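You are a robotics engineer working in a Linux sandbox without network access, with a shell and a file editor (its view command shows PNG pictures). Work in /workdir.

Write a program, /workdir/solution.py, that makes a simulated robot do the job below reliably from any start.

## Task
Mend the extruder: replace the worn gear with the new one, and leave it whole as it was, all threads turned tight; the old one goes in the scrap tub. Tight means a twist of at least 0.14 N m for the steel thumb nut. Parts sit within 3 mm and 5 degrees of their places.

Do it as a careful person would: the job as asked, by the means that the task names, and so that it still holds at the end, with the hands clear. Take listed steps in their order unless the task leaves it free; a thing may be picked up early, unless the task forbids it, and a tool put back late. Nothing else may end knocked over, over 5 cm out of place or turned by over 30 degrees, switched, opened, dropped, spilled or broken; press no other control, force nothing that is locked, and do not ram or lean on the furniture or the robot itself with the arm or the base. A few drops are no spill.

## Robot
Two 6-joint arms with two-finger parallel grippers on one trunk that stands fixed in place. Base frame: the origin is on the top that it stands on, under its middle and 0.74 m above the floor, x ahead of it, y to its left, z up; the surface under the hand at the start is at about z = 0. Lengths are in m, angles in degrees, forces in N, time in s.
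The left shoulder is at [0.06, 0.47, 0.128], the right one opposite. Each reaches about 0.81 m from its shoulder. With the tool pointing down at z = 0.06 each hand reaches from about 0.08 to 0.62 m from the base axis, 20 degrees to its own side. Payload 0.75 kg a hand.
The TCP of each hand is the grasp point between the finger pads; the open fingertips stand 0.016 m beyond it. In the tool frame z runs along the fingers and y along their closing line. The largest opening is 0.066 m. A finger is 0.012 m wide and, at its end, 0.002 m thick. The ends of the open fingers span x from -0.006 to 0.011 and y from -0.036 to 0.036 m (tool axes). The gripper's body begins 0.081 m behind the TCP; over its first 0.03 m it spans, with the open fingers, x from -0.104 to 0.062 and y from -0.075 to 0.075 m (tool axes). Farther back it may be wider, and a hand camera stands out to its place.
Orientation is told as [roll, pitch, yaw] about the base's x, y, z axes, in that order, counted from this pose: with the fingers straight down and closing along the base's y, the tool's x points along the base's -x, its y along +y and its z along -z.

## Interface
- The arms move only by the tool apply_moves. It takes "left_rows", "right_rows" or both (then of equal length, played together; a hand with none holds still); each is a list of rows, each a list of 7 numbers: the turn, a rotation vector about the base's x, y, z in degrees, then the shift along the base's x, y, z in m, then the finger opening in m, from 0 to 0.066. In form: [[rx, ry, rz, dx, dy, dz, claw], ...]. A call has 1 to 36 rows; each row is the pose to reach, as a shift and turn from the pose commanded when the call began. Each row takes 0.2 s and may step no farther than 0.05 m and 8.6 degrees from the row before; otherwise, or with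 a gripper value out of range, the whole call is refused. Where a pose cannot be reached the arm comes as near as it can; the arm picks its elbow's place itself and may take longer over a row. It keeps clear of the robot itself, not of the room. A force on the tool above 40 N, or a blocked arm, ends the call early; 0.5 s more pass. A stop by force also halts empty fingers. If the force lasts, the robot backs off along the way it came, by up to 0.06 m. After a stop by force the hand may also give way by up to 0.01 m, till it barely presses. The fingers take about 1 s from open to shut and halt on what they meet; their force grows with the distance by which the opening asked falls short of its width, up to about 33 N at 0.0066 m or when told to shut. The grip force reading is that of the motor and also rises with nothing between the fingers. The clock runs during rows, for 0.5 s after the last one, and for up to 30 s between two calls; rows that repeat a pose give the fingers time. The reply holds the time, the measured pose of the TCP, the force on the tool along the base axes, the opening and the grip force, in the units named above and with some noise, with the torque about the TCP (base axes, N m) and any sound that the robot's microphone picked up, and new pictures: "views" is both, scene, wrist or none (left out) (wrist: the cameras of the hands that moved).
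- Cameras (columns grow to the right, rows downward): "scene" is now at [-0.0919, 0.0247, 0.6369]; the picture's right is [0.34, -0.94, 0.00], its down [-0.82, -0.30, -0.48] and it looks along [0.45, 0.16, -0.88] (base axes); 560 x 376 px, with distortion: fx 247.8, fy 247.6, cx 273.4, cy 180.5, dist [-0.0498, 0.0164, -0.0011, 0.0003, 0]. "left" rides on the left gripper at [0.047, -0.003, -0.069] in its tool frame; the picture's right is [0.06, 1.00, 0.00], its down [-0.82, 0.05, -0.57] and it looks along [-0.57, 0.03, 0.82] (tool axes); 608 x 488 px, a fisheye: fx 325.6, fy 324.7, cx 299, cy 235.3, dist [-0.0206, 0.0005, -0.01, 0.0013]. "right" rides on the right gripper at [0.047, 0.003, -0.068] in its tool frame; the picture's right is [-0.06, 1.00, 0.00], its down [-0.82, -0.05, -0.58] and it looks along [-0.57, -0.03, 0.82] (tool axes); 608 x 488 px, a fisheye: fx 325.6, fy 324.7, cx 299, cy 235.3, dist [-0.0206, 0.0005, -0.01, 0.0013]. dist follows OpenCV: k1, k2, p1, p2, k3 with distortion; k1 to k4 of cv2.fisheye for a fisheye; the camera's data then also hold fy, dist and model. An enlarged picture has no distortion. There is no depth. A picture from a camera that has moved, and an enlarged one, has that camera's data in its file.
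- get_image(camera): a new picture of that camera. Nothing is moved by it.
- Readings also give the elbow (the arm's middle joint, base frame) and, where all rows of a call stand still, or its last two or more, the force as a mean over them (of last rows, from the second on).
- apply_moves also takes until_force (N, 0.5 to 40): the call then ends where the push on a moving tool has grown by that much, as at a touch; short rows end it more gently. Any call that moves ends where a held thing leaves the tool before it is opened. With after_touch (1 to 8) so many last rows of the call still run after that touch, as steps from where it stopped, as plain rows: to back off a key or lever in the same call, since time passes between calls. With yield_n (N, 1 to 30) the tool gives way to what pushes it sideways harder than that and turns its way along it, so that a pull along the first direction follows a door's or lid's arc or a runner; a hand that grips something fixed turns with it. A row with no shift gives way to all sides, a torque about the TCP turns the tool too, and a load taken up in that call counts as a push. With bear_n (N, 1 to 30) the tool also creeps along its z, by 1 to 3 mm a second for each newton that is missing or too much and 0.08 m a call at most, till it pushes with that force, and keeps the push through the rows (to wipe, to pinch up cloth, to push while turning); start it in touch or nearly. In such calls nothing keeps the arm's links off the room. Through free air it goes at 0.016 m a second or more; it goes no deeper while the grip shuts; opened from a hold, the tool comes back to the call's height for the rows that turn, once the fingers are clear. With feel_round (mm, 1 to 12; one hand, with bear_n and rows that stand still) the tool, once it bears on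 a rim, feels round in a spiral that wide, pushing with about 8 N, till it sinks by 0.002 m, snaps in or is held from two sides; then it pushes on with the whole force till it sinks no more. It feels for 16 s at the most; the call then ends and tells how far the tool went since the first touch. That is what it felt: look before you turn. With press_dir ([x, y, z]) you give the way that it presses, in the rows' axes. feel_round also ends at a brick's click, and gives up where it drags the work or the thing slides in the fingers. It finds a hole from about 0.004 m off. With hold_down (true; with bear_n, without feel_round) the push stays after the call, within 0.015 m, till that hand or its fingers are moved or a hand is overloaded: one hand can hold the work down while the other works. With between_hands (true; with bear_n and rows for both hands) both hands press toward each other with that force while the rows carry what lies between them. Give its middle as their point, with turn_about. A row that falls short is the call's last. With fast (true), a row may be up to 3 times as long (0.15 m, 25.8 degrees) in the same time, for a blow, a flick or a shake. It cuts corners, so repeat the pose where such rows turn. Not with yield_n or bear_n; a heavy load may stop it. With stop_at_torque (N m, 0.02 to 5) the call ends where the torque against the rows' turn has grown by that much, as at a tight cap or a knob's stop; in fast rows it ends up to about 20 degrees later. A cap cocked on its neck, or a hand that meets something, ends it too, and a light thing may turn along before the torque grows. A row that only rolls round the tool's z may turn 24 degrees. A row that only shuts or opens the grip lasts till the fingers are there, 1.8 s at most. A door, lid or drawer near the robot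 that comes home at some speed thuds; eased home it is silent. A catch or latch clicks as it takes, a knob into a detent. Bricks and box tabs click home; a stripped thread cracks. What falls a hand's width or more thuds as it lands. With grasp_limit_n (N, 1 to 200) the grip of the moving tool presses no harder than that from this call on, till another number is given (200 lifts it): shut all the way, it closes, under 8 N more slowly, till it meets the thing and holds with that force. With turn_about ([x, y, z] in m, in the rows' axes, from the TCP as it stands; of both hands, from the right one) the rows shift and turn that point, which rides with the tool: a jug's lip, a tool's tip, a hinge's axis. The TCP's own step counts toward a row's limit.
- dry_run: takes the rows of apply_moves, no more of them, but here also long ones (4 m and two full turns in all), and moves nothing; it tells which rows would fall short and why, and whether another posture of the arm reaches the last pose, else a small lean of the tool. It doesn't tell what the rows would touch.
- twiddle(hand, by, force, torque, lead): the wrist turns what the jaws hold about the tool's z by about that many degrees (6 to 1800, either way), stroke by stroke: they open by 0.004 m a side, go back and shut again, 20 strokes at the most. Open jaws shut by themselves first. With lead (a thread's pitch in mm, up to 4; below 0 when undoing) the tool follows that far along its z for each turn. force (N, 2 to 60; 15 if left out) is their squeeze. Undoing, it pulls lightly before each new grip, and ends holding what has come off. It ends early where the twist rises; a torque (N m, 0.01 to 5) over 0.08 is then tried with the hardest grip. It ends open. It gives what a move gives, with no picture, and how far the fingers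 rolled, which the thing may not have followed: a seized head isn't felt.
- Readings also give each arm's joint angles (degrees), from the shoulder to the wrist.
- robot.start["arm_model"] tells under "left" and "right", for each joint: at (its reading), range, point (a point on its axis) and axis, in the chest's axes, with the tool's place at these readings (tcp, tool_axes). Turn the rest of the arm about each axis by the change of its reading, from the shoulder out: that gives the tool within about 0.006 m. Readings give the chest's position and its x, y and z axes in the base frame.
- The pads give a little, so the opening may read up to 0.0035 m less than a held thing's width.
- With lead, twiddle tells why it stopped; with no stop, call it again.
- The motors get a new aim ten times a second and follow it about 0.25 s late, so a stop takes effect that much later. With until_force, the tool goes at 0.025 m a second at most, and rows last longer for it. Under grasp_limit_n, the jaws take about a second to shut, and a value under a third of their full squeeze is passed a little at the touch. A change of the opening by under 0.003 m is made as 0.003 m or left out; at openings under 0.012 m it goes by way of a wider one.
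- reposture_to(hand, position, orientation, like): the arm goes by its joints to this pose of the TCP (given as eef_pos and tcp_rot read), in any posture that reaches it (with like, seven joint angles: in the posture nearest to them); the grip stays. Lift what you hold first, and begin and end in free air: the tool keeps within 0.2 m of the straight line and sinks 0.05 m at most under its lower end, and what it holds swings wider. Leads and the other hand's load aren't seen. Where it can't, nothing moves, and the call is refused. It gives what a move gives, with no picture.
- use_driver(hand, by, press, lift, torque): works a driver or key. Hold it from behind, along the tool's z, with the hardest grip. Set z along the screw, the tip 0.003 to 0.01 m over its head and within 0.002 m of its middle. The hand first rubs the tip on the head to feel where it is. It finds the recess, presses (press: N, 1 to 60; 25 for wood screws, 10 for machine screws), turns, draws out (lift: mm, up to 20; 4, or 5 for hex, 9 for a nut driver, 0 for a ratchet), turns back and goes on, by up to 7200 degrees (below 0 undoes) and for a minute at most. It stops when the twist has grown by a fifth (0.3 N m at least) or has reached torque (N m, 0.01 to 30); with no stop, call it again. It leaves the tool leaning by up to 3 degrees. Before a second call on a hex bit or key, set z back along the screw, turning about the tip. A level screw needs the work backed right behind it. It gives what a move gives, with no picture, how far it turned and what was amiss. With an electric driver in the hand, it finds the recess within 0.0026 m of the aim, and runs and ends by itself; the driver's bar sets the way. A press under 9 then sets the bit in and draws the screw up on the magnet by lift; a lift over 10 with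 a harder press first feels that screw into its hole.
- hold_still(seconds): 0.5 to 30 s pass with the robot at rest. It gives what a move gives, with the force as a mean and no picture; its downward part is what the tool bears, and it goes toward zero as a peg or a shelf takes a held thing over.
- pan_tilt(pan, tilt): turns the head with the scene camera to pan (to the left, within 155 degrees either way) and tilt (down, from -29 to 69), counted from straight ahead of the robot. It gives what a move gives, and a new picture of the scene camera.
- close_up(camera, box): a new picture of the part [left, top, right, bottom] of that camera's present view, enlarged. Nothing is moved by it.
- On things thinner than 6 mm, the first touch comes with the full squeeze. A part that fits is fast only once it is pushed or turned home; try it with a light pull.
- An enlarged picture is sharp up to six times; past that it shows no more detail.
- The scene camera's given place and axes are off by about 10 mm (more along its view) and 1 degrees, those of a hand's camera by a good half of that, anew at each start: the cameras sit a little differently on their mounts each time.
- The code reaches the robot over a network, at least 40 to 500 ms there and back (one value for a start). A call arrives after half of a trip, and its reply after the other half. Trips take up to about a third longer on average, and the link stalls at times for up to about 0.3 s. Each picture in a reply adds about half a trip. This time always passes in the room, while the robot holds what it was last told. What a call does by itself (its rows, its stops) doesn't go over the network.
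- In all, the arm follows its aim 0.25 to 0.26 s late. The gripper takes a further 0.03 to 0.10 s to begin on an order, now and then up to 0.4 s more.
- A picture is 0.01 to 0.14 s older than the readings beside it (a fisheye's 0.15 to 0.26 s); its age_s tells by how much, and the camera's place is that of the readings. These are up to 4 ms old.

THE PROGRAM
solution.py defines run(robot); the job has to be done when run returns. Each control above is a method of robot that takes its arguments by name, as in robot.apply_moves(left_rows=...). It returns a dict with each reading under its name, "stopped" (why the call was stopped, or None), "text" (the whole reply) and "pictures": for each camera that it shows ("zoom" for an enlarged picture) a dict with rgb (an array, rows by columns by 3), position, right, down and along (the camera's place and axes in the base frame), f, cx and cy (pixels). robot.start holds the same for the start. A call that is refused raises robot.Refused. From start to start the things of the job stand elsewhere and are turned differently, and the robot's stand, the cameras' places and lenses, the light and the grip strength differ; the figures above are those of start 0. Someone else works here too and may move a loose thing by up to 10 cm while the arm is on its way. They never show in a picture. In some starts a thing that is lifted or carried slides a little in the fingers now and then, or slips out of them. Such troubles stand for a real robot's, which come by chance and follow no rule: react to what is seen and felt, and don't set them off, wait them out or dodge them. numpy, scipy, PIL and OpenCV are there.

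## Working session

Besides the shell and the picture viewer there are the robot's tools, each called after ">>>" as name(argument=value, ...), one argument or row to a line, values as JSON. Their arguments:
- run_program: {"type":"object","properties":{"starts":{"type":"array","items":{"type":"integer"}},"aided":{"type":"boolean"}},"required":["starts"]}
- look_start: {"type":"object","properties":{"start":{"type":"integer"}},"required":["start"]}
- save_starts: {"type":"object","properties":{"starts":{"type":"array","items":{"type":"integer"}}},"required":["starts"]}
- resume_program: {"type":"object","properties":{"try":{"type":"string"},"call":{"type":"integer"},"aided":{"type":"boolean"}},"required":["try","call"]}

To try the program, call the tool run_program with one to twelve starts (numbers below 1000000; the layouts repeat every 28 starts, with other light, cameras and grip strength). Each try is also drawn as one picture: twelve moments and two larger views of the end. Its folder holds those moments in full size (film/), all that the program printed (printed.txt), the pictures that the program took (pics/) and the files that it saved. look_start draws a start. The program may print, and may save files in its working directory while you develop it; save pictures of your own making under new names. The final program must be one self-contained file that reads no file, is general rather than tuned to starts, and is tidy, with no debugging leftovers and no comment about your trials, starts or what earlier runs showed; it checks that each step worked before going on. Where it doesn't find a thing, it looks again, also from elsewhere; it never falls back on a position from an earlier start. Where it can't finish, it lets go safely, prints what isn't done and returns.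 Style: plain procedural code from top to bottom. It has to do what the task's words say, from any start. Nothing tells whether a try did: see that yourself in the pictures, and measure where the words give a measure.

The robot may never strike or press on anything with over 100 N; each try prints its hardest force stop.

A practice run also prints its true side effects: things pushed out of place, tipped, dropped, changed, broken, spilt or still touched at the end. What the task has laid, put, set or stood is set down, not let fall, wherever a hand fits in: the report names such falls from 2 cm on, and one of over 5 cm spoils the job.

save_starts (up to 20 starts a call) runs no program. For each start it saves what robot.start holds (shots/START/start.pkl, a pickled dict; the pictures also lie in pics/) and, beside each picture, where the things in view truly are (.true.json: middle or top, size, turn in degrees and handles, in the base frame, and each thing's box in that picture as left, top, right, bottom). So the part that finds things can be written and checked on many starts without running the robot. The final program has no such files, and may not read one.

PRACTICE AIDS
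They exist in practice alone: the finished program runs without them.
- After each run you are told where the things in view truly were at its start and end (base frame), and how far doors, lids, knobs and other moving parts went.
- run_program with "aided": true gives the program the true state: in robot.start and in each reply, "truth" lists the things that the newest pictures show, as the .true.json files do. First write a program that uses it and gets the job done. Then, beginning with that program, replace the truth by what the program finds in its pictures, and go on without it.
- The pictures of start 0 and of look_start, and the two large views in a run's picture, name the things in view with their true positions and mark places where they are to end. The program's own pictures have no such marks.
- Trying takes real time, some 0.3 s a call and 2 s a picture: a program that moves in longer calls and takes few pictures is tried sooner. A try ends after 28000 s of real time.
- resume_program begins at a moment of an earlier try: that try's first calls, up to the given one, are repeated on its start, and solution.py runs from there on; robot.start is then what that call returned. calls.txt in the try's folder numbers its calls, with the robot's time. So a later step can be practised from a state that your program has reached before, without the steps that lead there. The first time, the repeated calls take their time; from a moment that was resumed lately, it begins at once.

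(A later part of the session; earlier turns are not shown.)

```bash
cd /workdir && wc -l sol.py dev.py mk.py && cat mk.py dev.py
```

```text
 1182 sol.py
   71 dev.py
    5 mk.py
 1258 total
import sys,py_compile
s=open('sol.py').read()
if sys.argv[1:]==['final']: s=''.join(l for l in s.splitlines(True) if not l.rstrip().endswith('#D'))
else: s+=open('dev.py').read()+(''.join(a+'\n' for a in sys.argv[1:]))
open('solution.py','w').write(s);py_compile.compile('solution.py',doraise=True)


# ============================ dev hooks
import pickle, time, traceback, builtins, copy
np.set_printoptions(suppress=True, linewidth=200)
DEV = {'calls': 0, 'truth': {}, 'n': 0, 't0': time.time(), 'stage': 0, 'save': True}
def log(*a):
    if DEV.get('stdout'): return builtins.print(*a)
    with open('log.txt', 'a') as f: builtins.print('%d %.0f' % (DEV['calls'], NOW.get('clock', 0)), *a, file=f)
def brief(T):
    return None if T is None else '(%.1f %.1f %.1f y%.1f t%.1f)' % (*T[:3, 3], yaw_of(T), tilt_of(T))
def truth(part):
    key = 'nut' if 'nut' in part else part
    ts = [t for n, l in DEV['truth'].items() if key in n for t in l]
    return 'T' + ' '.join('(%d %d %d y%s t%s)' % (*[round(1000 * v) for v in t.get('centre', t.get('top'))], t.get('yaw'), t.get('tilt')) for t in ts) if ts else ''
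def drawn(pic, model, T, scale=1):
    im = cv2.resize(pic['rgb'].astype('u1'), None, fx=scale, fy=scale, interpolation=cv2.INTER_CUBIC)
    for kind, points, normals, where in outlines(pic, model, T, 4):
        e, tr = find_edges(pic, kind, where, normals, 3)
        for a, b, t in zip(where, e, tr):
            u = ((a + .5) * scale - .5).round().astype(int)
            cv2.circle(im, tuple(map(int, u)), scale // 2, (0, 255, 0) if t > .3 and norm(a - b) < 1.3 else (255, 0, 255) if t > .3 else (255, 0, 0), -1)
    return im
def keep(name, pic, model=None, T=None):
    if not DEV['save']: return
    base = 'k%04d_%s' % (DEV['calls'], name)
    if model is None:
        pickle.dump(({**pic, 'rgb': cv2.imencode('.png', pic['rgb'].astype('u1'))[1], 'hidden': cv2.imencode('.png', pic['hidden'])[1]}, state()), open(base + '.pkl', 'wb'))
    else:
        cv2.imwrite(base + '.jpg', drawn(pic, model, T)[..., ::-1], [cv2.IMWRITE_JPEG_QUALITY, 92])
def load(f):
    pic, st = pickle.load(open(f, 'rb'))
    pic['rgb'] = cv2.imdecode(pic['rgb'], -1).astype('f4'); pic['hidden'] = cv2.imdecode(pic['hidden'], -1)
    restore(st)
    return pic
def keep_map(image, wood):
    if DEV['save']: cv2.imwrite('k%04d_map.jpg' % DEV['calls'], np.vstack([image, image * np.where(wood, .3, 1)[..., None]])[::-1, ::-1, ::-1].astype('u1'))
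def state(full=False):
    return {'NOW': {k: v for k, v in NOW.items() if k not in ('pictures', 'arm_model')}, 'ARM': ARM, 'PLACE': PLACE, 'MOUNTED': MOUNTED,
            'ROOM': {k: v for k, v in ROOM.items() if full or k != 'bench'}, 'calls': DEV['calls']}
def restore(st):
    for n in ('NOW', 'ARM', 'PLACE', 'MOUNTED', 'ROOM'):
        globals()[n].clear(); globals()[n].update(st[n])
    DEV['calls'] = st['calls']
def stage(robot, action, part):
    log('==== STAGE', action.__name__, part, 'real %.0f' % (time.time() - DEV['t0']))
    pickle.dump({**state(True), 'step': STEPS.index((action, part)) if (action, part) in STEPS else None}, open('s%04d.pkl' % DEV['calls'], 'wb'))
class Counted:
    def __init__(self, robot): self.r = robot; self.start = robot.start; self.Refused = robot.Refused; self.note(robot.start)
    def note(self, r):
        new = {}
        for t in r.get('truth', []): new.setdefault(t['name'], []).append(t)
        if new: DEV['truth'] = new
    def __getattr__(self, n):
        def call(**k):
            DEV['calls'] += 1
            r = getattr(self.r, n)(**k); self.note(r)
            extra = [l for l in r['text'].split('\n') if any(w in l for w in ('sound', 'thud', 'click', 'crack', 'heard', 'reach,', 'stopped'))]
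            if extra and n != 'dry_run': log('  TEXT', extra)
            return r
        return call
real_run = run
def run(robot):
    robot = Counted(robot)
    try: main(robot)
    except Exception: log('CRASH', traceback.format_exc()); raise
    log('END real %.0f' % (time.time() - DEV['t0']))
def main(robot): real_run(robot)
def resume(robot, f, last=None):
    st = pickle.load(open('/workdir/runs/' + f, 'rb')); restore(st); NOW.update(robot.start)
    for action, part in STEPS[st['step']:last]: persist(robot, action, part)
```

```bash
cd /workdir && sed -n 1,420p sol.py
```

```text
"""Mend the extruder: strip the stack, scrap the worn gear, build it up again and tighten the nuts.

Lengths are in mm and angles in degrees. A pose is a 4 x 4 matrix, in the base frame unless said
otherwise. A step is a rotation vector and a shift, six numbers in the base's axes.
"""
import cv2
import numpy as np
from numpy.linalg import inv, norm
from scipy.spatial.transform import Rotation


# ---------------------------------------------------------------------------- poses and shapes

def pose(turn=(0, 0, 0), shift=(0, 0, 0)):
    T = np.eye(4)
    T[:3, :3] = Rotation.from_rotvec(np.radians(turn)).as_matrix()
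    T[:3, 3] = shift
    return T


def at(x, y, z, yaw=0.):
    return pose((0, 0, yaw), (x, y, z))


def turn_of(T):
    return np.degrees(Rotation.from_matrix(T[:3, :3]).as_rotvec())


def yaw_of(T):
    return np.degrees(np.arctan2(-T[0, 1], T[1, 1]))


def tilt_of(T):
    return np.degrees(np.arccos(min(abs(T[2, 2]), 1.)))


def wrap(angle):
    return (angle + 180) % 360 - 180


def carry(T, points):
    return np.asarray(points) @ T[:3, :3].T + T[:3, 3]


def nudge(T, step):
    return pose(turn_of(pose(step[:3]) @ T), T[:3, 3] + step[3:])


def gap(A, B):
    """The step that takes pose A to pose B."""
    return np.r_[turn_of(B @ inv(A)), B[:3, 3] - A[:3, 3]]


def raised(T, height):
    return at(0, 0, height) @ T


def apart(A, B):
    return norm(A[:2, 3] - B[:2, 3])


def ring(r, z, y=0.):
    a = np.radians(np.arange(0, 360, 7.5))
    return np.column_stack([r * np.cos(a), y + r * np.sin(a), np.full(len(a), z)])


def rod(r, low, high, y=0.):
    return np.vstack([ring(r, low, y), ring(r, high, y)])


def slab(half_x, half_y, low, high, corner=0., chamfer=0.):
    layers = []
    for inset, z in ((chamfer, low), (0, low + chamfer), (0, high - chamfer), (chamfer, high)):
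        arc = ring(corner - inset, z)[:13:2] + [half_x - corner, half_y - corner, 0]
        layers += [arc * [sx, sy, 1] for sx in (-1, 1) for sy in (-1, 1)]
    return np.vstack(layers)


def lattice(xs, ys, zs):
    return np.array([[x, y, z] for x in xs for y in ys for z in zs], float)


# ---------------------------------------------------------------------------- what things look like
# A model lists convex bodies from front to back: (kind of edge or None, corners, hides those behind).
# A part's origin is the middle of its underside, the extruder's is on the bench under the bridge.

STUD_Y, STUD_TIP, SHAFT_Y, SHAFT_TIP = 54., 107., -7.7, 93.2
NUT_DOWN, NUT_LOOSE, PITCH = 95., 100., .8

GEAR = {'model': [('dark', ring(2.7, 27.5), False), ('any', rod(7.9, 18, 27.5), True),
                  ('any', ring(20.5, 17.5), True)],
        'rings': [(2.7, 27.5), (7.8, 27.5), (20.5, 17.5)], 'bodies': [rod(24, 10, 18), rod(8, 0, 28)],
        'half': (23.5, 23.5, 14), 'width': 16, 'grip': 24.5}
BEARING = {'model': [('light', ring(4.44, 8), False), ('dark', ring(6.31, 8), False)],
           'rings': [(4.44, 8), (6.31, 8)], 'bodies': [rod(8, 0, 8)],
           'half': (8, 8, 4), 'width': 16, 'grip': 6.5}
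NUT = {'model': [('any', ring(3.3, 12.1), False), ('any', ring(8.67, 12.1), True)],
       'rings': [(3.3, 12.1), (8.67, 12.1)], 'bodies': [rod(9, 0, 12)],
       'half': (9, 9, 6), 'width': 18, 'grip': 7.5}
BRIDGE = {'model': [('dark', ring(2.93, 10, y), False) for y in (-STUD_Y, SHAFT_Y, STUD_Y)]
          + [('orange', slab(12, 64, 0, 10), True)],
          'bodies': [slab(12, 64, 0, 10)], 'half': (12, 64, 5), 'width': 24, 'grip': 7.}
SHAPE = {'right nut': NUT, 'left nut': NUT, 'bridge': BRIDGE, 'bearing': BEARING,
         'worn gear': GEAR, 'new gear': GEAR}
# For each part: its y on the extruder, the height at which it rests there, and the tip of its pin.
SEAT = {'right nut': (-STUD_Y, NUT_LOOSE, STUD_TIP), 'left nut': (STUD_Y, NUT_LOOSE, STUD_TIP),
        'bridge': (0., 85., STUD_TIP), 'bearing': (SHAFT_Y, 76., SHAFT_TIP),
        'worn gear': (SHAFT_Y, 48., SHAFT_TIP), 'new gear': (SHAFT_Y, 48., SHAFT_TIP)}

# The robot. Points of a finger are in the tool frame, with y counted from its inner face.
SHOULDER = {'right': np.array([60., -470., 128.]), 'left': np.array([60., 470., 128.])}
FINGER_TIP = np.array([[8.39, 0, 16], [-1.38, -.16, 15.68], [8.39, 1.57, 16], [-16.45, 4.08, -25],
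                       [12.42, 11.17, -5]])
FINGER = [np.array([[8.39, 0, 16], [-1.38, -.16, 15.68], [8.39, 1.57, 16], [-25, 6.5, -48],
                    [16.3, 20.3, -25], [15, 4, -25]]),
          np.array([[-25, 6.5, -48], [20, 6, -25], [22, 20, -22], [22, 70, -22], [-25, 70, -48]])]
GRIPPER = np.vstack([lattice((-17, 13), (-27, 27), (-10,)), lattice((-25, 18), (-55, -35, 35, 55), (-45,)),
                     lattice((-20, 30), range(-75, 76, 25), (-81, -105)),
                     lattice((62,), (-20, 20), (-60, -100)),
                     lattice((-55, -80, -104), (-28, 0, 28), (-90,)), lattice((-118,), (-28, 0, 28), (-120,))])
PAD = np.array([2.5, 0., 12.])      # where the fingers hold a thing
WRIST, ARM_LENGTH = 200., 598.      # from the TCP back to the wrist, and from there to the shoulder at most
TRAVEL = 175.                       # commanded height at which a carried part clears the extruder
HAND_VIEW = (140, 40, 460, 340)
BENCH = (-130., 290., -440., 440.)  # x and y limits of the area that is searched

NOW = {}        # the newest readings
ARM = {}        # for each hand: commanded pose, calibration and what it holds
ROOM = {}       # extruder, tub, leaflet, free bench and the scene camera's calibration
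PLACE = {}      # where each part was last seen
MOUNTED = set()


def extruder_model():
    """The extruder with the parts that are on it."""
    model = []
    for nut in ('right nut', 'left nut'):
        y = SEAT[nut][0]
        if nut in MOUNTED:
            model.append((None, rod(9, NUT_DOWN, NUT_LOOSE + 12, y), True))
        else:
            model.append(('any', np.vstack([ring(1.5, STUD_TIP, y), rod(2.53, 96, 105.5, y)]), True))
    if 'bridge' in MOUNTED:
        model.append(('orange', slab(12, 64, 85, 95), True))
    else:
        model.append(('any', ring(1.7, SHAFT_TIP, SHAFT_Y), False))
    if MOUNTED & {'worn gear', 'new gear'}:
        model += [(None, rod(24, 58, 66, SHAFT_Y), True), (None, rod(8, 66, 84, SHAFT_Y), True)]
    return model + [('blue', rod(6.4, 48, 85, y), True) for y in (-STUD_Y, STUD_Y)] + [
        (None, slab(5, 40, 48, 57) + [25, -14, 0], True),
        ('blue', slab(30.08, 63.95, 42.3, 48.3, 5.5, .8), True),
        ('plate', slab(45.2, 80.3, 1.2, 5.2, 5.6, .8), True)]


def seat_of(part, z=None):
    y, rest, _ = SEAT[part]
    return ROOM['extruder'] @ at(0, y, rest if z is None else z)


# ---------------------------------------------------------------------------- vision

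def ramp(value, zero, one):
    return np.clip((value - zero) / (one - zero), 0, 1)


def likeness(kind, rgb):
    """How much these colours look like this kind of surface, from 0 to 1."""
    level = np.log(rgb + 8.)
    red, blue = level[..., 0] - level[..., 1], level[..., 2] - level[..., 1]
    if kind == 'blue':
        return ramp(blue - red, .35, .65)
    if kind == 'orange':
        return ramp(red, .42, .6) * ramp(-blue, .2, .45)
    if kind == 'red':
        return ramp(red, .6, .8) * ramp(-blue, .45, .25)
    if kind == 'white':
        return ramp(-blue, .3, .17) * ramp(abs(red), .3, .2) * ramp(rgb.max(-1), 60, 100)
    return ramp(-blue, .17, .3) * ramp(red, .55, .45)


def edge_gate(kind, inside, outside):
    """How well the colours on the two sides suit this kind of edge."""
    if kind in ('blue', 'orange'):
        return likeness(kind, inside) * (1 - likeness(kind, outside))
    if kind == 'plate':
        return (1 - likeness('wood', inside)) * (1 - likeness('blue', inside)) * likeness('wood', outside)
    if kind == 'finger':
        return ramp(inside.max(-1), 110, 70) * ramp(outside.max(-1) - inside.max(-1), 10, 40)
    if kind == 'dark':
        return ramp(outside.mean(-1) / (inside.mean(-1) + 5), 1.15, 1.6)
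    if kind == 'light':
        return edge_gate('dark', outside, inside)
    return 1.


def project(pic, points):
    q = carry(inv(pic['eye']), points)
    return q[..., :2] / np.maximum(q[..., 2:], 1.) * pic['f'] + [pic['cx'], pic['cy']]


def sample(image, pixels):
    pixels = pixels.astype('f4')
    return cv2.remap(image, pixels[..., 0], pixels[..., 1], cv2.INTER_LINEAR)


def hide(mask, pixels):
    hull = cv2.convexHull(np.clip(pixels, -9000, 9000).round().astype(np.int32))
    cv2.fillConvexPoly(mask, hull, 1)
    cv2.polylines(mask, [hull], True, 1, 8)


def outlines(pic, model, T, spacing):
    """For each body: its kind of edge, and the visible points of its outline with their normals."""
    hidden = pic['hidden'].copy()
    found = []
    for kind, corners, hides in model:
        pixels = project(pic, carry(T, corners))
        if kind:
            first = cv2.convexHull(pixels.astype('f4'), returnPoints=False)[:, 0]
            second = np.roll(first, -1)
            side = pixels[second] - pixels[first]
            length = norm(side, axis=1) + 1e-9
            ends = np.r_[0, np.cumsum(length)]
            count = int(np.clip(ends[-1] / spacing, 16, 600))
            along = (np.arange(count) + .5) * ends[-1] / count
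            k = np.searchsorted(ends, along) - 1
            share = ((along - ends[k]) / length[k])[:, None]
            points = corners[first[k]] * (1 - share) + corners[second[k]] * share
            normals = side[k, ::-1] * [1, -1] / length[k, None]
            where = project(pic, carry(T, points))
            seen = (where > 8).all(1) & (where < np.array(hidden.shape[::-1]) - 9).all(1)
            seen[seen] = hidden[where[seen, 1].astype(int), where[seen, 0].astype(int)] == 0
            if seen.any():
                found.append((kind, points[seen], normals[seen], where[seen]))
        if hides:
            hide(hidden, pixels)
    return found


def find_edges(pic, kind, where, normals, reach):
    """The best edge of this kind within reach along each normal, and how far it is to be trusted."""
    line = where[:, None] + normals[:, None] * np.arange(-reach - 5, reach + 6)[:, None]
    across = (normals[:, ::-1] * [1.5, -1.5])[:, None]
    profile = sum(sample(pic['rgb'], line + k * across) for k in (-1, 0, 1)) / 3
    shifted = [profile[:, k:k + 2 * reach + 3] for k in range(9)]
    slope = norm(shifted[3] - shifted[5], axis=2) * (np.minimum(shifted[2], shifted[6]).max(2) > 0)
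    score = slope * edge_gate(kind, sum(shifted[:3]) / 3, sum(shifted[6:]) / 3)
    score = score[:, 1:-1] * (slope[:, 1:-1] >= np.maximum(slope[:, :-2], slope[:, 2:]))
    best = np.argmax(score * (1 - .5 * (np.arange(-reach, reach + 1) / (reach + 1)) ** 2), 1)
    rows = np.arange(len(where))
    before, peak, after = (slope[rows, best + k] for k in range(3))
    fine = np.clip(.5 * (before - after) / np.minimum(before - 2 * peak + after, -1e-6), -.5, .5)
    return where + normals * (best - reach + fine)[:, None], ramp(score[rows, best], 6, 25)


def fit(pic, model, T, slack, reaches=(10, 6, 3, 3), spacing=4):
    """Lay a model on the picture's edges, starting at pose T, which may be off by about slack
    (degrees, mm). Gives the pose, and the number and share of outline points that found their edge."""
    start, eye = T, pic['eye']
    stiffness = 1 / np.repeat(slack, 3) ** 2.
    for reach in reaches:
        bodies = [(points, normals) + find_edges(pic, kind, where, normals, reach)
                  for kind, points, normals, where in outlines(pic, model, T, spacing)]
        if not bodies:
            return T, 0, 0.
        points, normals, edges, trust = (np.concatenate(column) for column in zip(*bodies))
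        for k in range(6):
            world = carry(T, points)
            q = carry(inv(eye), world)
            miss = ((edges - project(pic, world)) * normals).sum(1)
            pull = np.column_stack([normals, -(normals * q[:, :2]).sum(1) / q[:, 2]]) @ eye[:3, :3].T
            pull *= pic['f'] / q[:, 2:]
            J = np.hstack([np.radians(np.cross(world - T[:3, 3], pull)), pull])
            scale = max(.6, reach * .6 * .7 ** k)
            weight = trust / (scale + miss ** 2 / scale) ** 2
            T = nudge(T, np.linalg.solve(J.T @ (J * weight[:, None]) + np.diag(stiffness),
                                         J.T @ (weight * miss) + stiffness * gap(T, start)))
    good = (trust > .3) & (abs(miss) < 1.3)
    return T, int(good.sum()), float(good.mean())


def best_shift(pic, model, T, shifts):
    """The pose, of T moved by these shifts, at which the outlines part the right colours best."""
    image = cv2.GaussianBlur(pic['rgb'], (0, 0), 1.5)
    total = np.zeros(len(shifts))
    for kind, points, normals, _ in outlines(pic, model, T, 12):
        if kind != 'any':
            where = project(pic, carry(T, points)[None] + shifts[:, None])
            inside, outside = sample(image, where - 6 * normals), sample(image, where + 6 * normals)
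            total += (edge_gate(kind, inside, outside) * (outside.max(-1) > 0)).sum(1)
    return at(*shifts[np.argmax(total)]) @ T


def plane(area, z, cell):
    """A grid of points at height z; its rows go along x and its columns along y."""
    x, y = np.meshgrid(np.arange(area[0], area[1], cell), np.arange(area[2], area[3], cell), indexing='ij')
    return np.dstack([x, y, np.full(x.shape, float(z))])


def top_view(pics, points):
    """The colours at these points, each from the first picture that shows it, and which are shown."""
    image, shown = np.zeros(points.shape, 'f4'), np.zeros(points.shape[:2], bool)
    for pic in pics:
        where = project(pic, points)
        colour = sample(pic['rgb'], where)
        new = ~shown & (sample(1 - pic['hidden'].astype('f4'), where) > .99) & (colour.max(2) > 0)
        image[new] = colour[new]
        shown |= new
    return image, shown


def patches(pics, kind, area, z, least):
    """Poses of the patches of this colour at height z that cover so many square mm, largest first.
    A pose's y runs along the patch."""
    points = plane(area, z, 1.)
    mask = (likeness(kind, top_view(pics, points)[0]) > .5).astype('u1')
    mask = cv2.morphologyEx(mask, cv2.MORPH_CLOSE, np.ones((5, 5)))
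    contours = cv2.findContours(mask, cv2.RETR_EXTERNAL, cv2.CHAIN_APPROX_NONE)[0]
    found = []
    for contour in sorted(contours, key=cv2.contourArea, reverse=True):
        if cv2.contourArea(contour) > least:
            corners = cv2.boxPoints(cv2.minAreaRect(contour))[:, ::-1] + points[0, 0, :2]
            side = max(corners[1] - corners[0], corners[2] - corners[1], key=norm)
            found.append(at(*corners.mean(0), z, np.degrees(np.arctan(-side[0] / (side[1] + 1e-9)))))
    return found


def ring_centres(pics, rings, area, z, cell, count):
    """Poses on a surface at height z where the pictures best show these rings (radius, height)."""
    total = 0.
    for radius, height in rings:
        image, shown = top_view(pics, plane(area, z + height, cell))
        level = cv2.GaussianBlur(np.log(image + 20), (0, 0), .8)
        dx, dy = np.gradient(level, axis=(0, 1))
        strength = (dx ** 2 + dy ** 2).sum(2) + .001
        field = ((dx + 1j * dy) ** 2).sum(2) / strength * cv2.erode(shown.astype('u1'), np.ones((7, 7)))
        size = int(radius / cell) + 4
        x, y = np.mgrid[-size:size + 1, -size:size + 1]
        band = np.exp(-(np.hypot(x, y) - radius / cell) ** 2 / 2)
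        kernel = band / band.sum() * np.exp(2j * np.arctan2(y, x))
        total = total + cv2.filter2D(field.real, -1, kernel.real) + cv2.filter2D(field.imag, -1, kernel.imag)
    peaks = np.argwhere((total == cv2.dilate(total, np.ones((15, 15)))) & (total > .1 * len(rings)))
    peaks = sorted(peaks, key=lambda p: -total[p[0], p[1]])[:count]
    return [at(area[0] + i * cell, area[2] + j * cell, z) for i, j in peaks]


def colour_suits(pic, part, T):
    """Tells the parts apart whose edges are alike."""
    def colour(r, z):
        return np.median(sample(pic['rgb'], project(pic, carry(T, ring(r, z)))[None])[0], axis=0)
    if SHAPE[part] is GEAR:
        return (likeness('white', colour(5.5, 28)) > .5) == (part == 'new gear')
    if SHAPE[part] is NUT:
        top = colour(5.4, 12).mean()
        return top > .6 * min(colour(3.9, 12).mean(), colour(7.3, 12).mean())
    return True


def confirm(pic, part, guesses, slack):
    """The best fit of the part from these guesses, or None where none is convincing."""
    best, most = None, 0.
    for guess in guesses:
        T, count, share = fit(pic, SHAPE[part]['model'], guess, slack, (8, 5, 3, 3), 3)
        log('  fit', part, brief(T), count, round(share, 2), bool(colour_suits(pic, part, T)))  #D
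        least = .5 if SHAPE[part] is GEAR else .7
        if count >= 25 and share > least and count * share > most and colour_suits(pic, part, T):
            best, most = T, count * share
    return best


def around(T, reach):
    return T[0, 3] - reach, T[0, 3] + reach, T[1, 3] - reach, T[1, 3] + reach


def guesses_for(pics, part, area, z, cell):
    """Where in the area the part might stand on a surface at height z, likeliest first."""
    if part == 'bridge':
        return [T @ at(0, 0, -10, yaw) for T in patches(pics, 'orange', area, z + 10, 1000)[:3]
                for yaw in (0, 180)]
    others = [other for other in PLACE if other != part and other not in MOUNTED]
    return [T for T in ring_centres(pics, SHAPE[part]['rings'], area, z, cell, 8)
            if not any(apart(T, PLACE[other]) < min(SHAPE[other]['half'][:2]) for other in others)][:5]


# ---------------------------------------------------------------------------- moving an arm

def measured(hand):
    """The tool's pose as the motors tell it."""
    turn = Rotation.from_euler('xyz', NOW[hand + '_tcp_rot'], degrees=True).as_rotvec()
    return pose(np.degrees(turn), 1000 * np.array(NOW[hand + '_eef_pos'])) @ pose((0, 180, 0))


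def opening(hand):
    return 1000 * NOW[hand + '_width']


def heading(hand, T):
    """The direction from the shoulder to the wrist when the tool is at T."""
    x, y, _ = carry(T, (0, 0, -WRIST)) - SHOULDER[hand]
    return np.degrees(np.arctan2(y, x))


def roll_of(hand, T):
    return wrap(yaw_of(T) - heading(hand, T))


def reading_error(hand, T):
    """The step from the measured to the true pose near T. Its turn swings round with the arm."""
    error = ARM[hand]['error']
    return np.r_[carry(at(0, 0, 0, heading(hand, T)), error[:3]), error[3:]]


def tool(hand):
    """The tool's true pose."""
    return nudge(measured(hand), reading_error(hand, measured(hand)))


def command_for(hand, T):
    return nudge(T, -reading_error(hand, T))
```

```bash
cd /workdir && sed -n 420,800p sol.py
```

```text
def stance(point, yaw, lean=0.):
    """The tool pose with its pads at the point, the fingers leaning away from the camera's side."""
    return at(*point, yaw) @ pose((0, 180 - lean, 0)) @ at(*-PAD)


def between(hand, A, B, mm=25., degrees=8.):
    """Poses from A to B, turning the way round that keeps the wrist within its range."""
    spin = roll_of(hand, B) - roll_of(hand, A) + wrap(heading(hand, B) - heading(hand, A))
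    spin = np.array([0, 0, spin, 0, 0, 0])
    rest = gap(nudge(A, spin), B)
    count = int(max(norm(rest[3:]) / mm, (norm(spin) + norm(rest[:3])) / degrees)) + 1
    return [nudge(nudge(A, spin * s), rest * s) for s in np.arange(1, count + 1) / count]


def rows_for(hand, commands):
    arm = ARM[hand]
    return [(np.r_[gap(arm['aim'], T), arm['width']] / [1, 1, 1, 1000, 1000, 1000, 1000]).tolist()
            for T in commands]


def send(robot, hand, commands, width=None, torque=None):
    """Run through these commanded poses. Tells whether the torque ended it; any other stop is an error."""
    arm = ARM[hand]
    arm['width'] = arm['width'] if width is None else width
    arm['parked'] = False
    options = {} if torque is None else {'stop_at_torque': torque}
    for k in range(0, len(commands), 36):
        batch = commands[k:k + 36]
        NOW.update(robot.apply_moves(**{hand + '_rows': rows_for(hand, batch)}, **options))
        trouble = NOW['stopped'] or ('the arm fell short' if 'out of reach' in NOW['text'] else None)
        arm['aim'] = measured(hand) if trouble else batch[-1]
        if trouble and torque and 'torque' in trouble:
            return True
        if trouble:
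            raise RuntimeError(trouble)
    return False


def follow(robot, hand, commands, mm=25.):
    """Go in straight lines from one commanded pose to the next, and come to rest."""
    path = [ARM[hand]['aim']]
    for T in commands:
        path += between(hand, path[-1], T, mm)
    send(robot, hand, path[1:] + path[-1:])


def fingers(robot, hand, width):
    send(robot, hand, [ARM[hand]['aim']], width)


def rise(robot, hand, height, mm=12.):
    """Go straight up until the tool truly is at this height."""
    for _ in range(3):
        if tool(hand)[2, 3] > height:
            return
        goal = command_for(hand, tool(hand))[2, 3] + height - tool(hand)[2, 3]
        follow(robot, hand, [raised(ARM[hand]['aim'], max(goal + 20 - ARM[hand]['aim'][2, 3], 8))], mm)


def swing_to(robot, hand, command):
    """Go by the joints, in free air. Afterwards the commanded pose is known exactly."""
    angles = Rotation.from_matrix((command @ pose((0, 180, 0)))[:3, :3]).as_euler('xyz', degrees=True)
    NOW.update(robot.reposture_to(hand=hand, position=(command[:3, 3] / 1000).tolist(),
                                  orientation=angles.tolist(), like=NOW[hand + '_joint angles']))
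    ARM[hand]['aim'] = command


def in_lane(T):
    """The pose moved to the line over the extruder, along which the hand may turn freely."""
    return pose(turn_of(T), (ROOM['extruder'][0, 3], np.clip(T[1, 3], -290, 290), TRAVEL))


def route(hand, T):
    """Commanded poses that lead to the true pose T: up, along the lane and down."""
    here, there = ARM[hand]['aim'], command_for(hand, T)
    if apart(here, there) < 25 and norm(gap(here, there)[:3]) < 15:
        return [raised(there, max(here[2, 3] - there[2, 3], 0)), there]
    return [raised(here, max(TRAVEL - here[2, 3], 0)), in_lane(here), in_lane(there),
            raised(there, max(TRAVEL - there[2, 3], 0)), there]


def park(robot, hand):
    """Take the hand up and aside, clear of the other arm and of the scene camera's view."""
    arm = ARM[hand]
    if arm['parked']:
        return
    side = np.sign(SHOULDER[hand][1])
    rest = at(120, 310 * side, 330, -90 * side) @ pose((0, 180, 0))
    if 'extruder' in ROOM:
        rise(robot, hand, TRAVEL - 20)
        follow(robot, hand, [in_lane(arm['aim']), raised(in_lane(rest), 60)])
    else:
        high = raised(arm['aim'], max(350 - arm['aim'][2, 3], 0))
        back = at(min(150 - high[0, 3], 0) if abs(high[1, 3]) < 360 else 0, 0, 0) @ high
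        follow(robot, hand, [high, back])
    swing_to(robot, hand, rest)
    arm['parked'] = True


def other_than(hand):
    return 'left' if hand == 'right' else 'right'


def travel(robot, hand, T):
    park(robot, other_than(hand))
    if len(route(hand, T)) > 2:
        rise(robot, hand, TRAVEL - 20)
    follow(robot, hand, route(hand, T))


def approach(robot, hand, T, tolerance, point=np.eye(4), tries=6):
    """Bring a point of the tool to where it would be with the tool at T.

    The joints' friction leaves the tool off its command by an amount that depends on how it came.
    So it comes the same way each time, and the command is corrected by what was left."""
    arm = ARM[hand]
    outward = at(0, 0, 0, heading(hand, T))
    command = nudge(command_for(hand, T), np.r_[0, 0, 0, carry(outward, (.6, -1.2, 7))])
    for attempt in range(tries):
        way = [nudge(command, np.r_[0, 0, 3 * side, carry(outward, (-4 * s, 6 * side, 30 * s))])
               for s in (1, 1, .8, .6, .44, .3, .2, .12, .06, 0) for side in [ramp(s, .3, 1)]]
        clear = raised(arm['aim'], max(way[0][2, 3] - arm['aim'][2, 3], 0))
        send(robot, hand, between(hand, arm['aim'], clear) + between(hand, clear, way[0]) + way[1:])
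        miss = gap(tool(hand) @ point, T @ point)
        log('  approach', miss.round(2))  #D
        if norm(miss[3:5]) < tolerance and abs(miss[2]) < max(tolerance, .4) and -4 < miss[5] < 2:
            return True
        command = nudge(command, miss * [0, 0, 1, 1, 1, 1] * (1 if attempt == 0 else .7))
    return False


def lower(robot, hand, z, point=np.eye(4), stride=3.):
    """Let a point of the tool down to height z. Tells whether it got there, or met something before."""
    arm = ARM[hand]
    heights, asked = [(tool(hand) @ point)[2, 3]], []
    while heights[-1] > z + .5:
        asked.append(np.clip(.8 * (heights[-1] - z), 1., stride))
        send(robot, hand, [raised(arm['aim'], -asked[-1] * s) for s in (.5, 1)])
        heights.append((tool(hand) @ point)[2, 3])
        log('  lower', (tool(hand) @ point)[:3, 3].round(1), gap(measured(hand), arm['aim'])[3:].round(1), NOW[hand + '_ft_force'])  #D
        for back in range(1, len(heights)):
            pushed = sum(asked[-back:])
            if pushed >= 5:
                if heights[-1 - back] - heights[-1] < .25 * pushed:
                    return False
                break
    return True


# ---------------------------------------------------------------------------- choosing how to hold the hand

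def obstacles(ignored):
    """Boxes (pose, half sizes) that the gripper has to keep clear of."""
    boxes = [(ROOM['extruder'] @ at(0, 0, 33), (32, 66, 33)), (ROOM['extruder'] @ at(0, 0, 56), (12, 64, 56))]
    if 'leaflet' in ROOM:
        boxes.append(ROOM['leaflet'])
    if 'tub' in ROOM and ignored != 'tub':
        boxes.append((raised(ROOM['tub'], -15), (45, 60, 15)))
    return boxes + [(T @ at(0, 0, SHAPE[part]['half'][2]), SHAPE[part]['half'])
                    for part, T in PLACE.items() if part != ignored and part not in MOUNTED]


def clearance(T, boxes):
    """The least distance of the gripper from the boxes; below 0 where it is in one."""
    least = np.inf
    for box, half in boxes:
        beyond = abs(carry(inv(box) @ T, GRIPPER)) - half
        least = min(least, (norm(np.maximum(beyond, 0), axis=1) + np.minimum(beyond.max(1), 0)).min())
    return least


def within_reach(hand, T):
    wrist = carry(raised(T, max(TRAVEL - T[2, 3], 0)), (0, 0, -WRIST)) - SHOULDER[hand]
    return norm(wrist) < ARM_LENGTH and norm(wrist[:2]) > 110 and abs(roll_of(hand, T)) < 155


def passable(robot, hand, T):
    """Asks the robot whether the arm gets to T, with a little room to spare."""
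    inward = at(*carry(at(0, 0, 0, heading(hand, T)), (-7, 0, -3)))
    path = [ARM[hand]['aim']]
    for command in route(hand, raised(T, 40)) + [inward @ command_for(hand, T)]:
        path += between(hand, path[-1], command, 150, 40)
    return 'short' not in robot.dry_run(**{hand + '_rows': rows_for(hand, path[1:])})['text']


def choose(robot, options, ignored=None):
    """Of the options (drawback, hand, tool pose), the hand and pose with most room that can be reached."""
    boxes = obstacles(ignored)
    ranked = []
    for drawback, hand, T in options:
        if within_reach(hand, T):
            above = raised(T, max(TRAVEL - 20 - T[2, 3], 0))
            way = between(hand, raised(in_lane(T), -20), above, 40) + between(hand, above, T, 60)
            room = min(clearance(step, boxes) for step in way)
            ranked.append((drawback + .02 * abs(roll_of(hand, T)) - min(room, 15), hand, T, room))
    for _, hand, T, room in sorted(ranked, key=lambda option: option[0])[:120]:
        park(robot, other_than(hand))
        if room > -10 and passable(robot, hand, T):
            log('choose', hand, brief(T), 'roll', round(roll_of(hand, T)), 'room', round(room, 1))  #D
            return hand, T
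    raise RuntimeError('no hand gets there')


def lean_to_reach(hand, point):
    """The leans of the fingers with which the hand reaches the point."""
    x, y, _ = point - SHOULDER[hand]
    return [lean for lean in (0, 6, -6, 12, -12, 17, -17, 22, -22, -30)
            if within_reach(hand, stance(point, np.degrees(np.arctan2(y, x)), lean))]


# ---------------------------------------------------------------------------- looking

def camera_pose(shot):
    axes = Rotation.from_matrix(np.array([shot['right'], shot['down'], shot['along']]).T)
    return pose(np.degrees(axes.as_rotvec()), 1000 * np.array(shot['position']))


def close_up(robot, camera, box):
    shot = robot.close_up(camera=camera, box=[int(edge) for edge in box])['pictures']['zoom']
    return {'rgb': shot['rgb'].astype('f4'), 'hidden': np.zeros(shot['rgb'].shape[:2], 'u1'),
            'f': shot['f'], 'cx': shot['cx'], 'cy': shot['cy'], 'eye': camera_pose(shot)}


def scene_picture(robot, area, z=0.):
    """An enlarged picture of this area from the scene camera."""
    where = project(ROOM['head'], lattice(area[:2], area[2:], (0, z)))
    size = ROOM['head']['size']
    pic = close_up(robot, 'scene', np.r_[np.maximum(where.min(0), 0), np.minimum(where.max(0), size)])
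    pic['eye'] = ROOM['scene error'] @ pic['eye']
    keep('scene', pic)  #D
    return pic


def both_fingers(hand, points):
    return [(points + [0, opening(hand) / 2, 0]) * [1, side, 1] for side in (-1, 1)]


def hand_picture(robot, hand):
    """A picture from the hand's camera, with the fingers masked. The first one also tells, from the
    fingers' edges, how the camera sits on its mount."""
    arm = ARM[hand]
    pic = close_up(robot, hand, HAND_VIEW)
    if not arm['mount known']:
        pic['eye'] = arm['mount']
        model = [('finger', points, False) for points in both_fingers(hand, FINGER_TIP)]
        T = best_shift(pic, model, np.eye(4), lattice(*[range(-10, 11)] * 3))
        T, count, share = fit(pic, model, T, (.7, 10), (12, 8, 5, 3, 3), 5)
        log('mount', hand, count, round(share, 2), gap(np.eye(4), T).round(2))  #D
        if count > 80:
            arm['mount'], arm['mount known'] = inv(T) @ arm['mount'], True
    pic['eye'] = tool(hand) @ arm['mount']
    for body in FINGER:
        for points in both_fingers(hand, body):
            hide(pic['hidden'], project(pic, carry(tool(hand), points)))
    keep(hand, pic)  #D
    return pic


def take_bearings(pic, hand):
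    """Learn from the extruder in the picture where the hand truly is."""
    arm, model = ARM[hand], extruder_model()
    span = range(-8, 9, 2) if arm['sighted'] else range(-40, 41, 2)
    T = best_shift(pic, model, ROOM['extruder'], lattice(span, span, (0,)))
    T = fit(pic, model, T, (5, 10), (20, 14, 10), 6)[0]
    T, count, share = fit(pic, model, T, (5, 10), (10, 6, 3, 3), 5)
    true = ROOM['extruder'] @ inv(T) @ tool(hand)
    log('bearings', hand, count, round(share, 2), 'change', gap(tool(hand), true).round(2))  #D
    keep('bearings', pic, model, T)  #D
    if count < 110 or share < .5:
        arm['sighted'] = False
        raise RuntimeError('the %s hand does not see the extruder well' % hand)
    error = gap(measured(hand), true)
    arm['error'] = np.r_[carry(at(0, 0, 0, -heading(hand, true)), error[:3]), error[3:]]
    arm['sighted'] = True
    pic['eye'] = tool(hand) @ arm['mount']


def get_acquainted(robot, hand):
    """Before a hand works, it looks at the extruder."""
    arm = ARM[hand]
    if arm['sighted'] and arm['mount known']:
        return
    side = np.sign(SHOULDER[hand][1])
    for x, y in ((0, 40), (-20, 60), (15, 20), (0, 90)):
        point = carry(ROOM['extruder'], (x, y * side, 150))
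        travel(robot, hand, stance(point, -90 * side, lean_to_reach(hand, point)[0]))
        if not arm['holds']:
            fingers(robot, hand, 30)
        try:
            take_bearings(hand_picture(robot, hand), hand)
        except RuntimeError:
            continue
        if arm['mount known']:
            return
    raise RuntimeError('the %s hand cannot find the extruder' % hand)


def look_at(robot, hand, part):
    """Find the part with the hand's camera, near where it is thought to be."""
    pic, guess = hand_picture(robot, hand), PLACE[part]
    if part in MOUNTED:
        take_bearings(pic, hand)
        heights = range(-6, 7, 2) if SHAPE[part] is NUT else (0, 3)
        T = confirm(pic, part, [raised(guess, z) for z in heights], (.5, 2))
    else:
        slack = (3, 5) if part == 'bridge' else (1, 5)
        T = confirm(pic, part, [guess], slack)
        if T is None or apart(T, guess) > 3:
            T = confirm(pic, part, [guess] + guesses_for([pic], part, around(guess, 110), guess[2, 3], .5), slack)
    log('look', part, brief(T), truth(part))  #D
    if T is None:
        MOUNTED.discard(part)
        del PLACE[part]
        raise RuntimeError('the %s is not where it was' % part)
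    keep('part', pic, SHAPE[part]['model'], T)  #D
    PLACE[part] = T
    return T


def look_in_hand(robot, hand):
    """Measure how the part lies in the fingers. Gives the picture, with the part masked."""
    arm = ARM[hand]
    pic, part = hand_picture(robot, hand), arm['holds']
    guess = tool(hand) @ arm['grip']
    T = confirm(pic, part, [guess], (3, 3))
    if T is None or norm(gap(guess, T)[3:]) > 1.5:
        shifts = lattice((-6, -3, 0, 3, 6), (0,), (-3, 0, 3, 6))
        T = confirm(pic, part, [tool(hand) @ at(*shift) @ arm['grip'] for shift in shifts], (6, 4))
    if T is None:
        raise RuntimeError('the %s does not lie well in the fingers' % part)
    log('in hand', part, gap(guess, T).round(2), brief(T), truth(part))  #D
    keep('held', pic, SHAPE[part]['model'], T)  #D
    arm['grip'] = inv(tool(hand)) @ T
    for body in SHAPE[part]['bodies']:
        hide(pic['hidden'], project(pic, carry(T, body)))
    return pic


def find_extruder(robot):
    """Find the extruder with the scene camera, and correct that camera's pose by it."""
    for pan in (0, 12, -12):
        shot = robot.pan_tilt(pan=pan, tilt=68)['pictures']['scene']
        ROOM['head'] = {'eye': camera_pose(shot), 'size': shot['rgb'].shape[1::-1],
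                        'f': shot['f'], 'cx': shot['cx'], 'cy': shot['cy']}
        ROOM['scene error'] = np.eye(4)
        wide = scene_picture(robot, (-50, 250, -280, 280), 100)
        for bridge in sorted(patches([wide], 'orange', BENCH, 90, 1200), key=lambda T: T[0, 3]):
            pic = scene_picture(robot, around(bridge, 90), 100)
            span = range(-20, 21, 2)
            T = best_shift(pic, extruder_model(), raised(bridge, -90), lattice(span, span, (0,)))
            T, count, share = fit(pic, extruder_model(), T, (1, 12), (14, 10, 6, 3, 3))
            log('extruder', brief(T), count, round(share, 2))  #D
            keep('extruder', pic, extruder_model(), T)  #D
            if count > 120 and share > .55:
                ROOM['extruder'] = at(T[0, 3], T[1, 3], 0, yaw_of(T))
                ROOM['scene error'] = ROOM['extruder'] @ inv(T)
                return
    raise RuntimeError('the extruder was not found')


def find_leaflet(points, wood):
    """The leaflet stands behind the extruder and leans back. Its foot is where the bare bench ends."""
    x, y = points[:, 0, 0], points[0, :, 1]
    covered = cv2.erode((~wood).astype('u1'), np.ones((35, 1)), anchor=(0, 0)) > 0
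    covered[x < ROOM['extruder'][0, 3] + 52] = False
    foot = np.where(covered.any(0), x[covered.argmax(0)], np.inf)
    lines = [(start, slope) for start in np.arange(140, 250, 2.) for slope in np.arange(-.3, .3, .01)]
    start, slope = max(lines, key=lambda line: (abs(foot - line[0] - line[1] * y) < 3).sum())
    on_it = y[abs(foot - start - slope * y) < 4]
    ROOM.pop('leaflet', None)
    if len(on_it) > 60:
        middle = max(y, key=lambda c: (abs(on_it - c) < 210).sum() - .1 * abs(on_it.mean() - c))
        front = at(start + slope * middle, middle, 0, -np.degrees(np.arctan(slope)))
        ROOM['leaflet'] = (front @ pose((0, 15, 0)) @ at(40, 0, 147), (40, 212, 147))
        log('leaflet', brief(front @ at(77, 0, 0)), len(on_it), truth('leaflet'))  #D


def survey(robot):
    """With the hands out of the way, find the tub, the leaflet and the free bench. Gives the pictures."""
```

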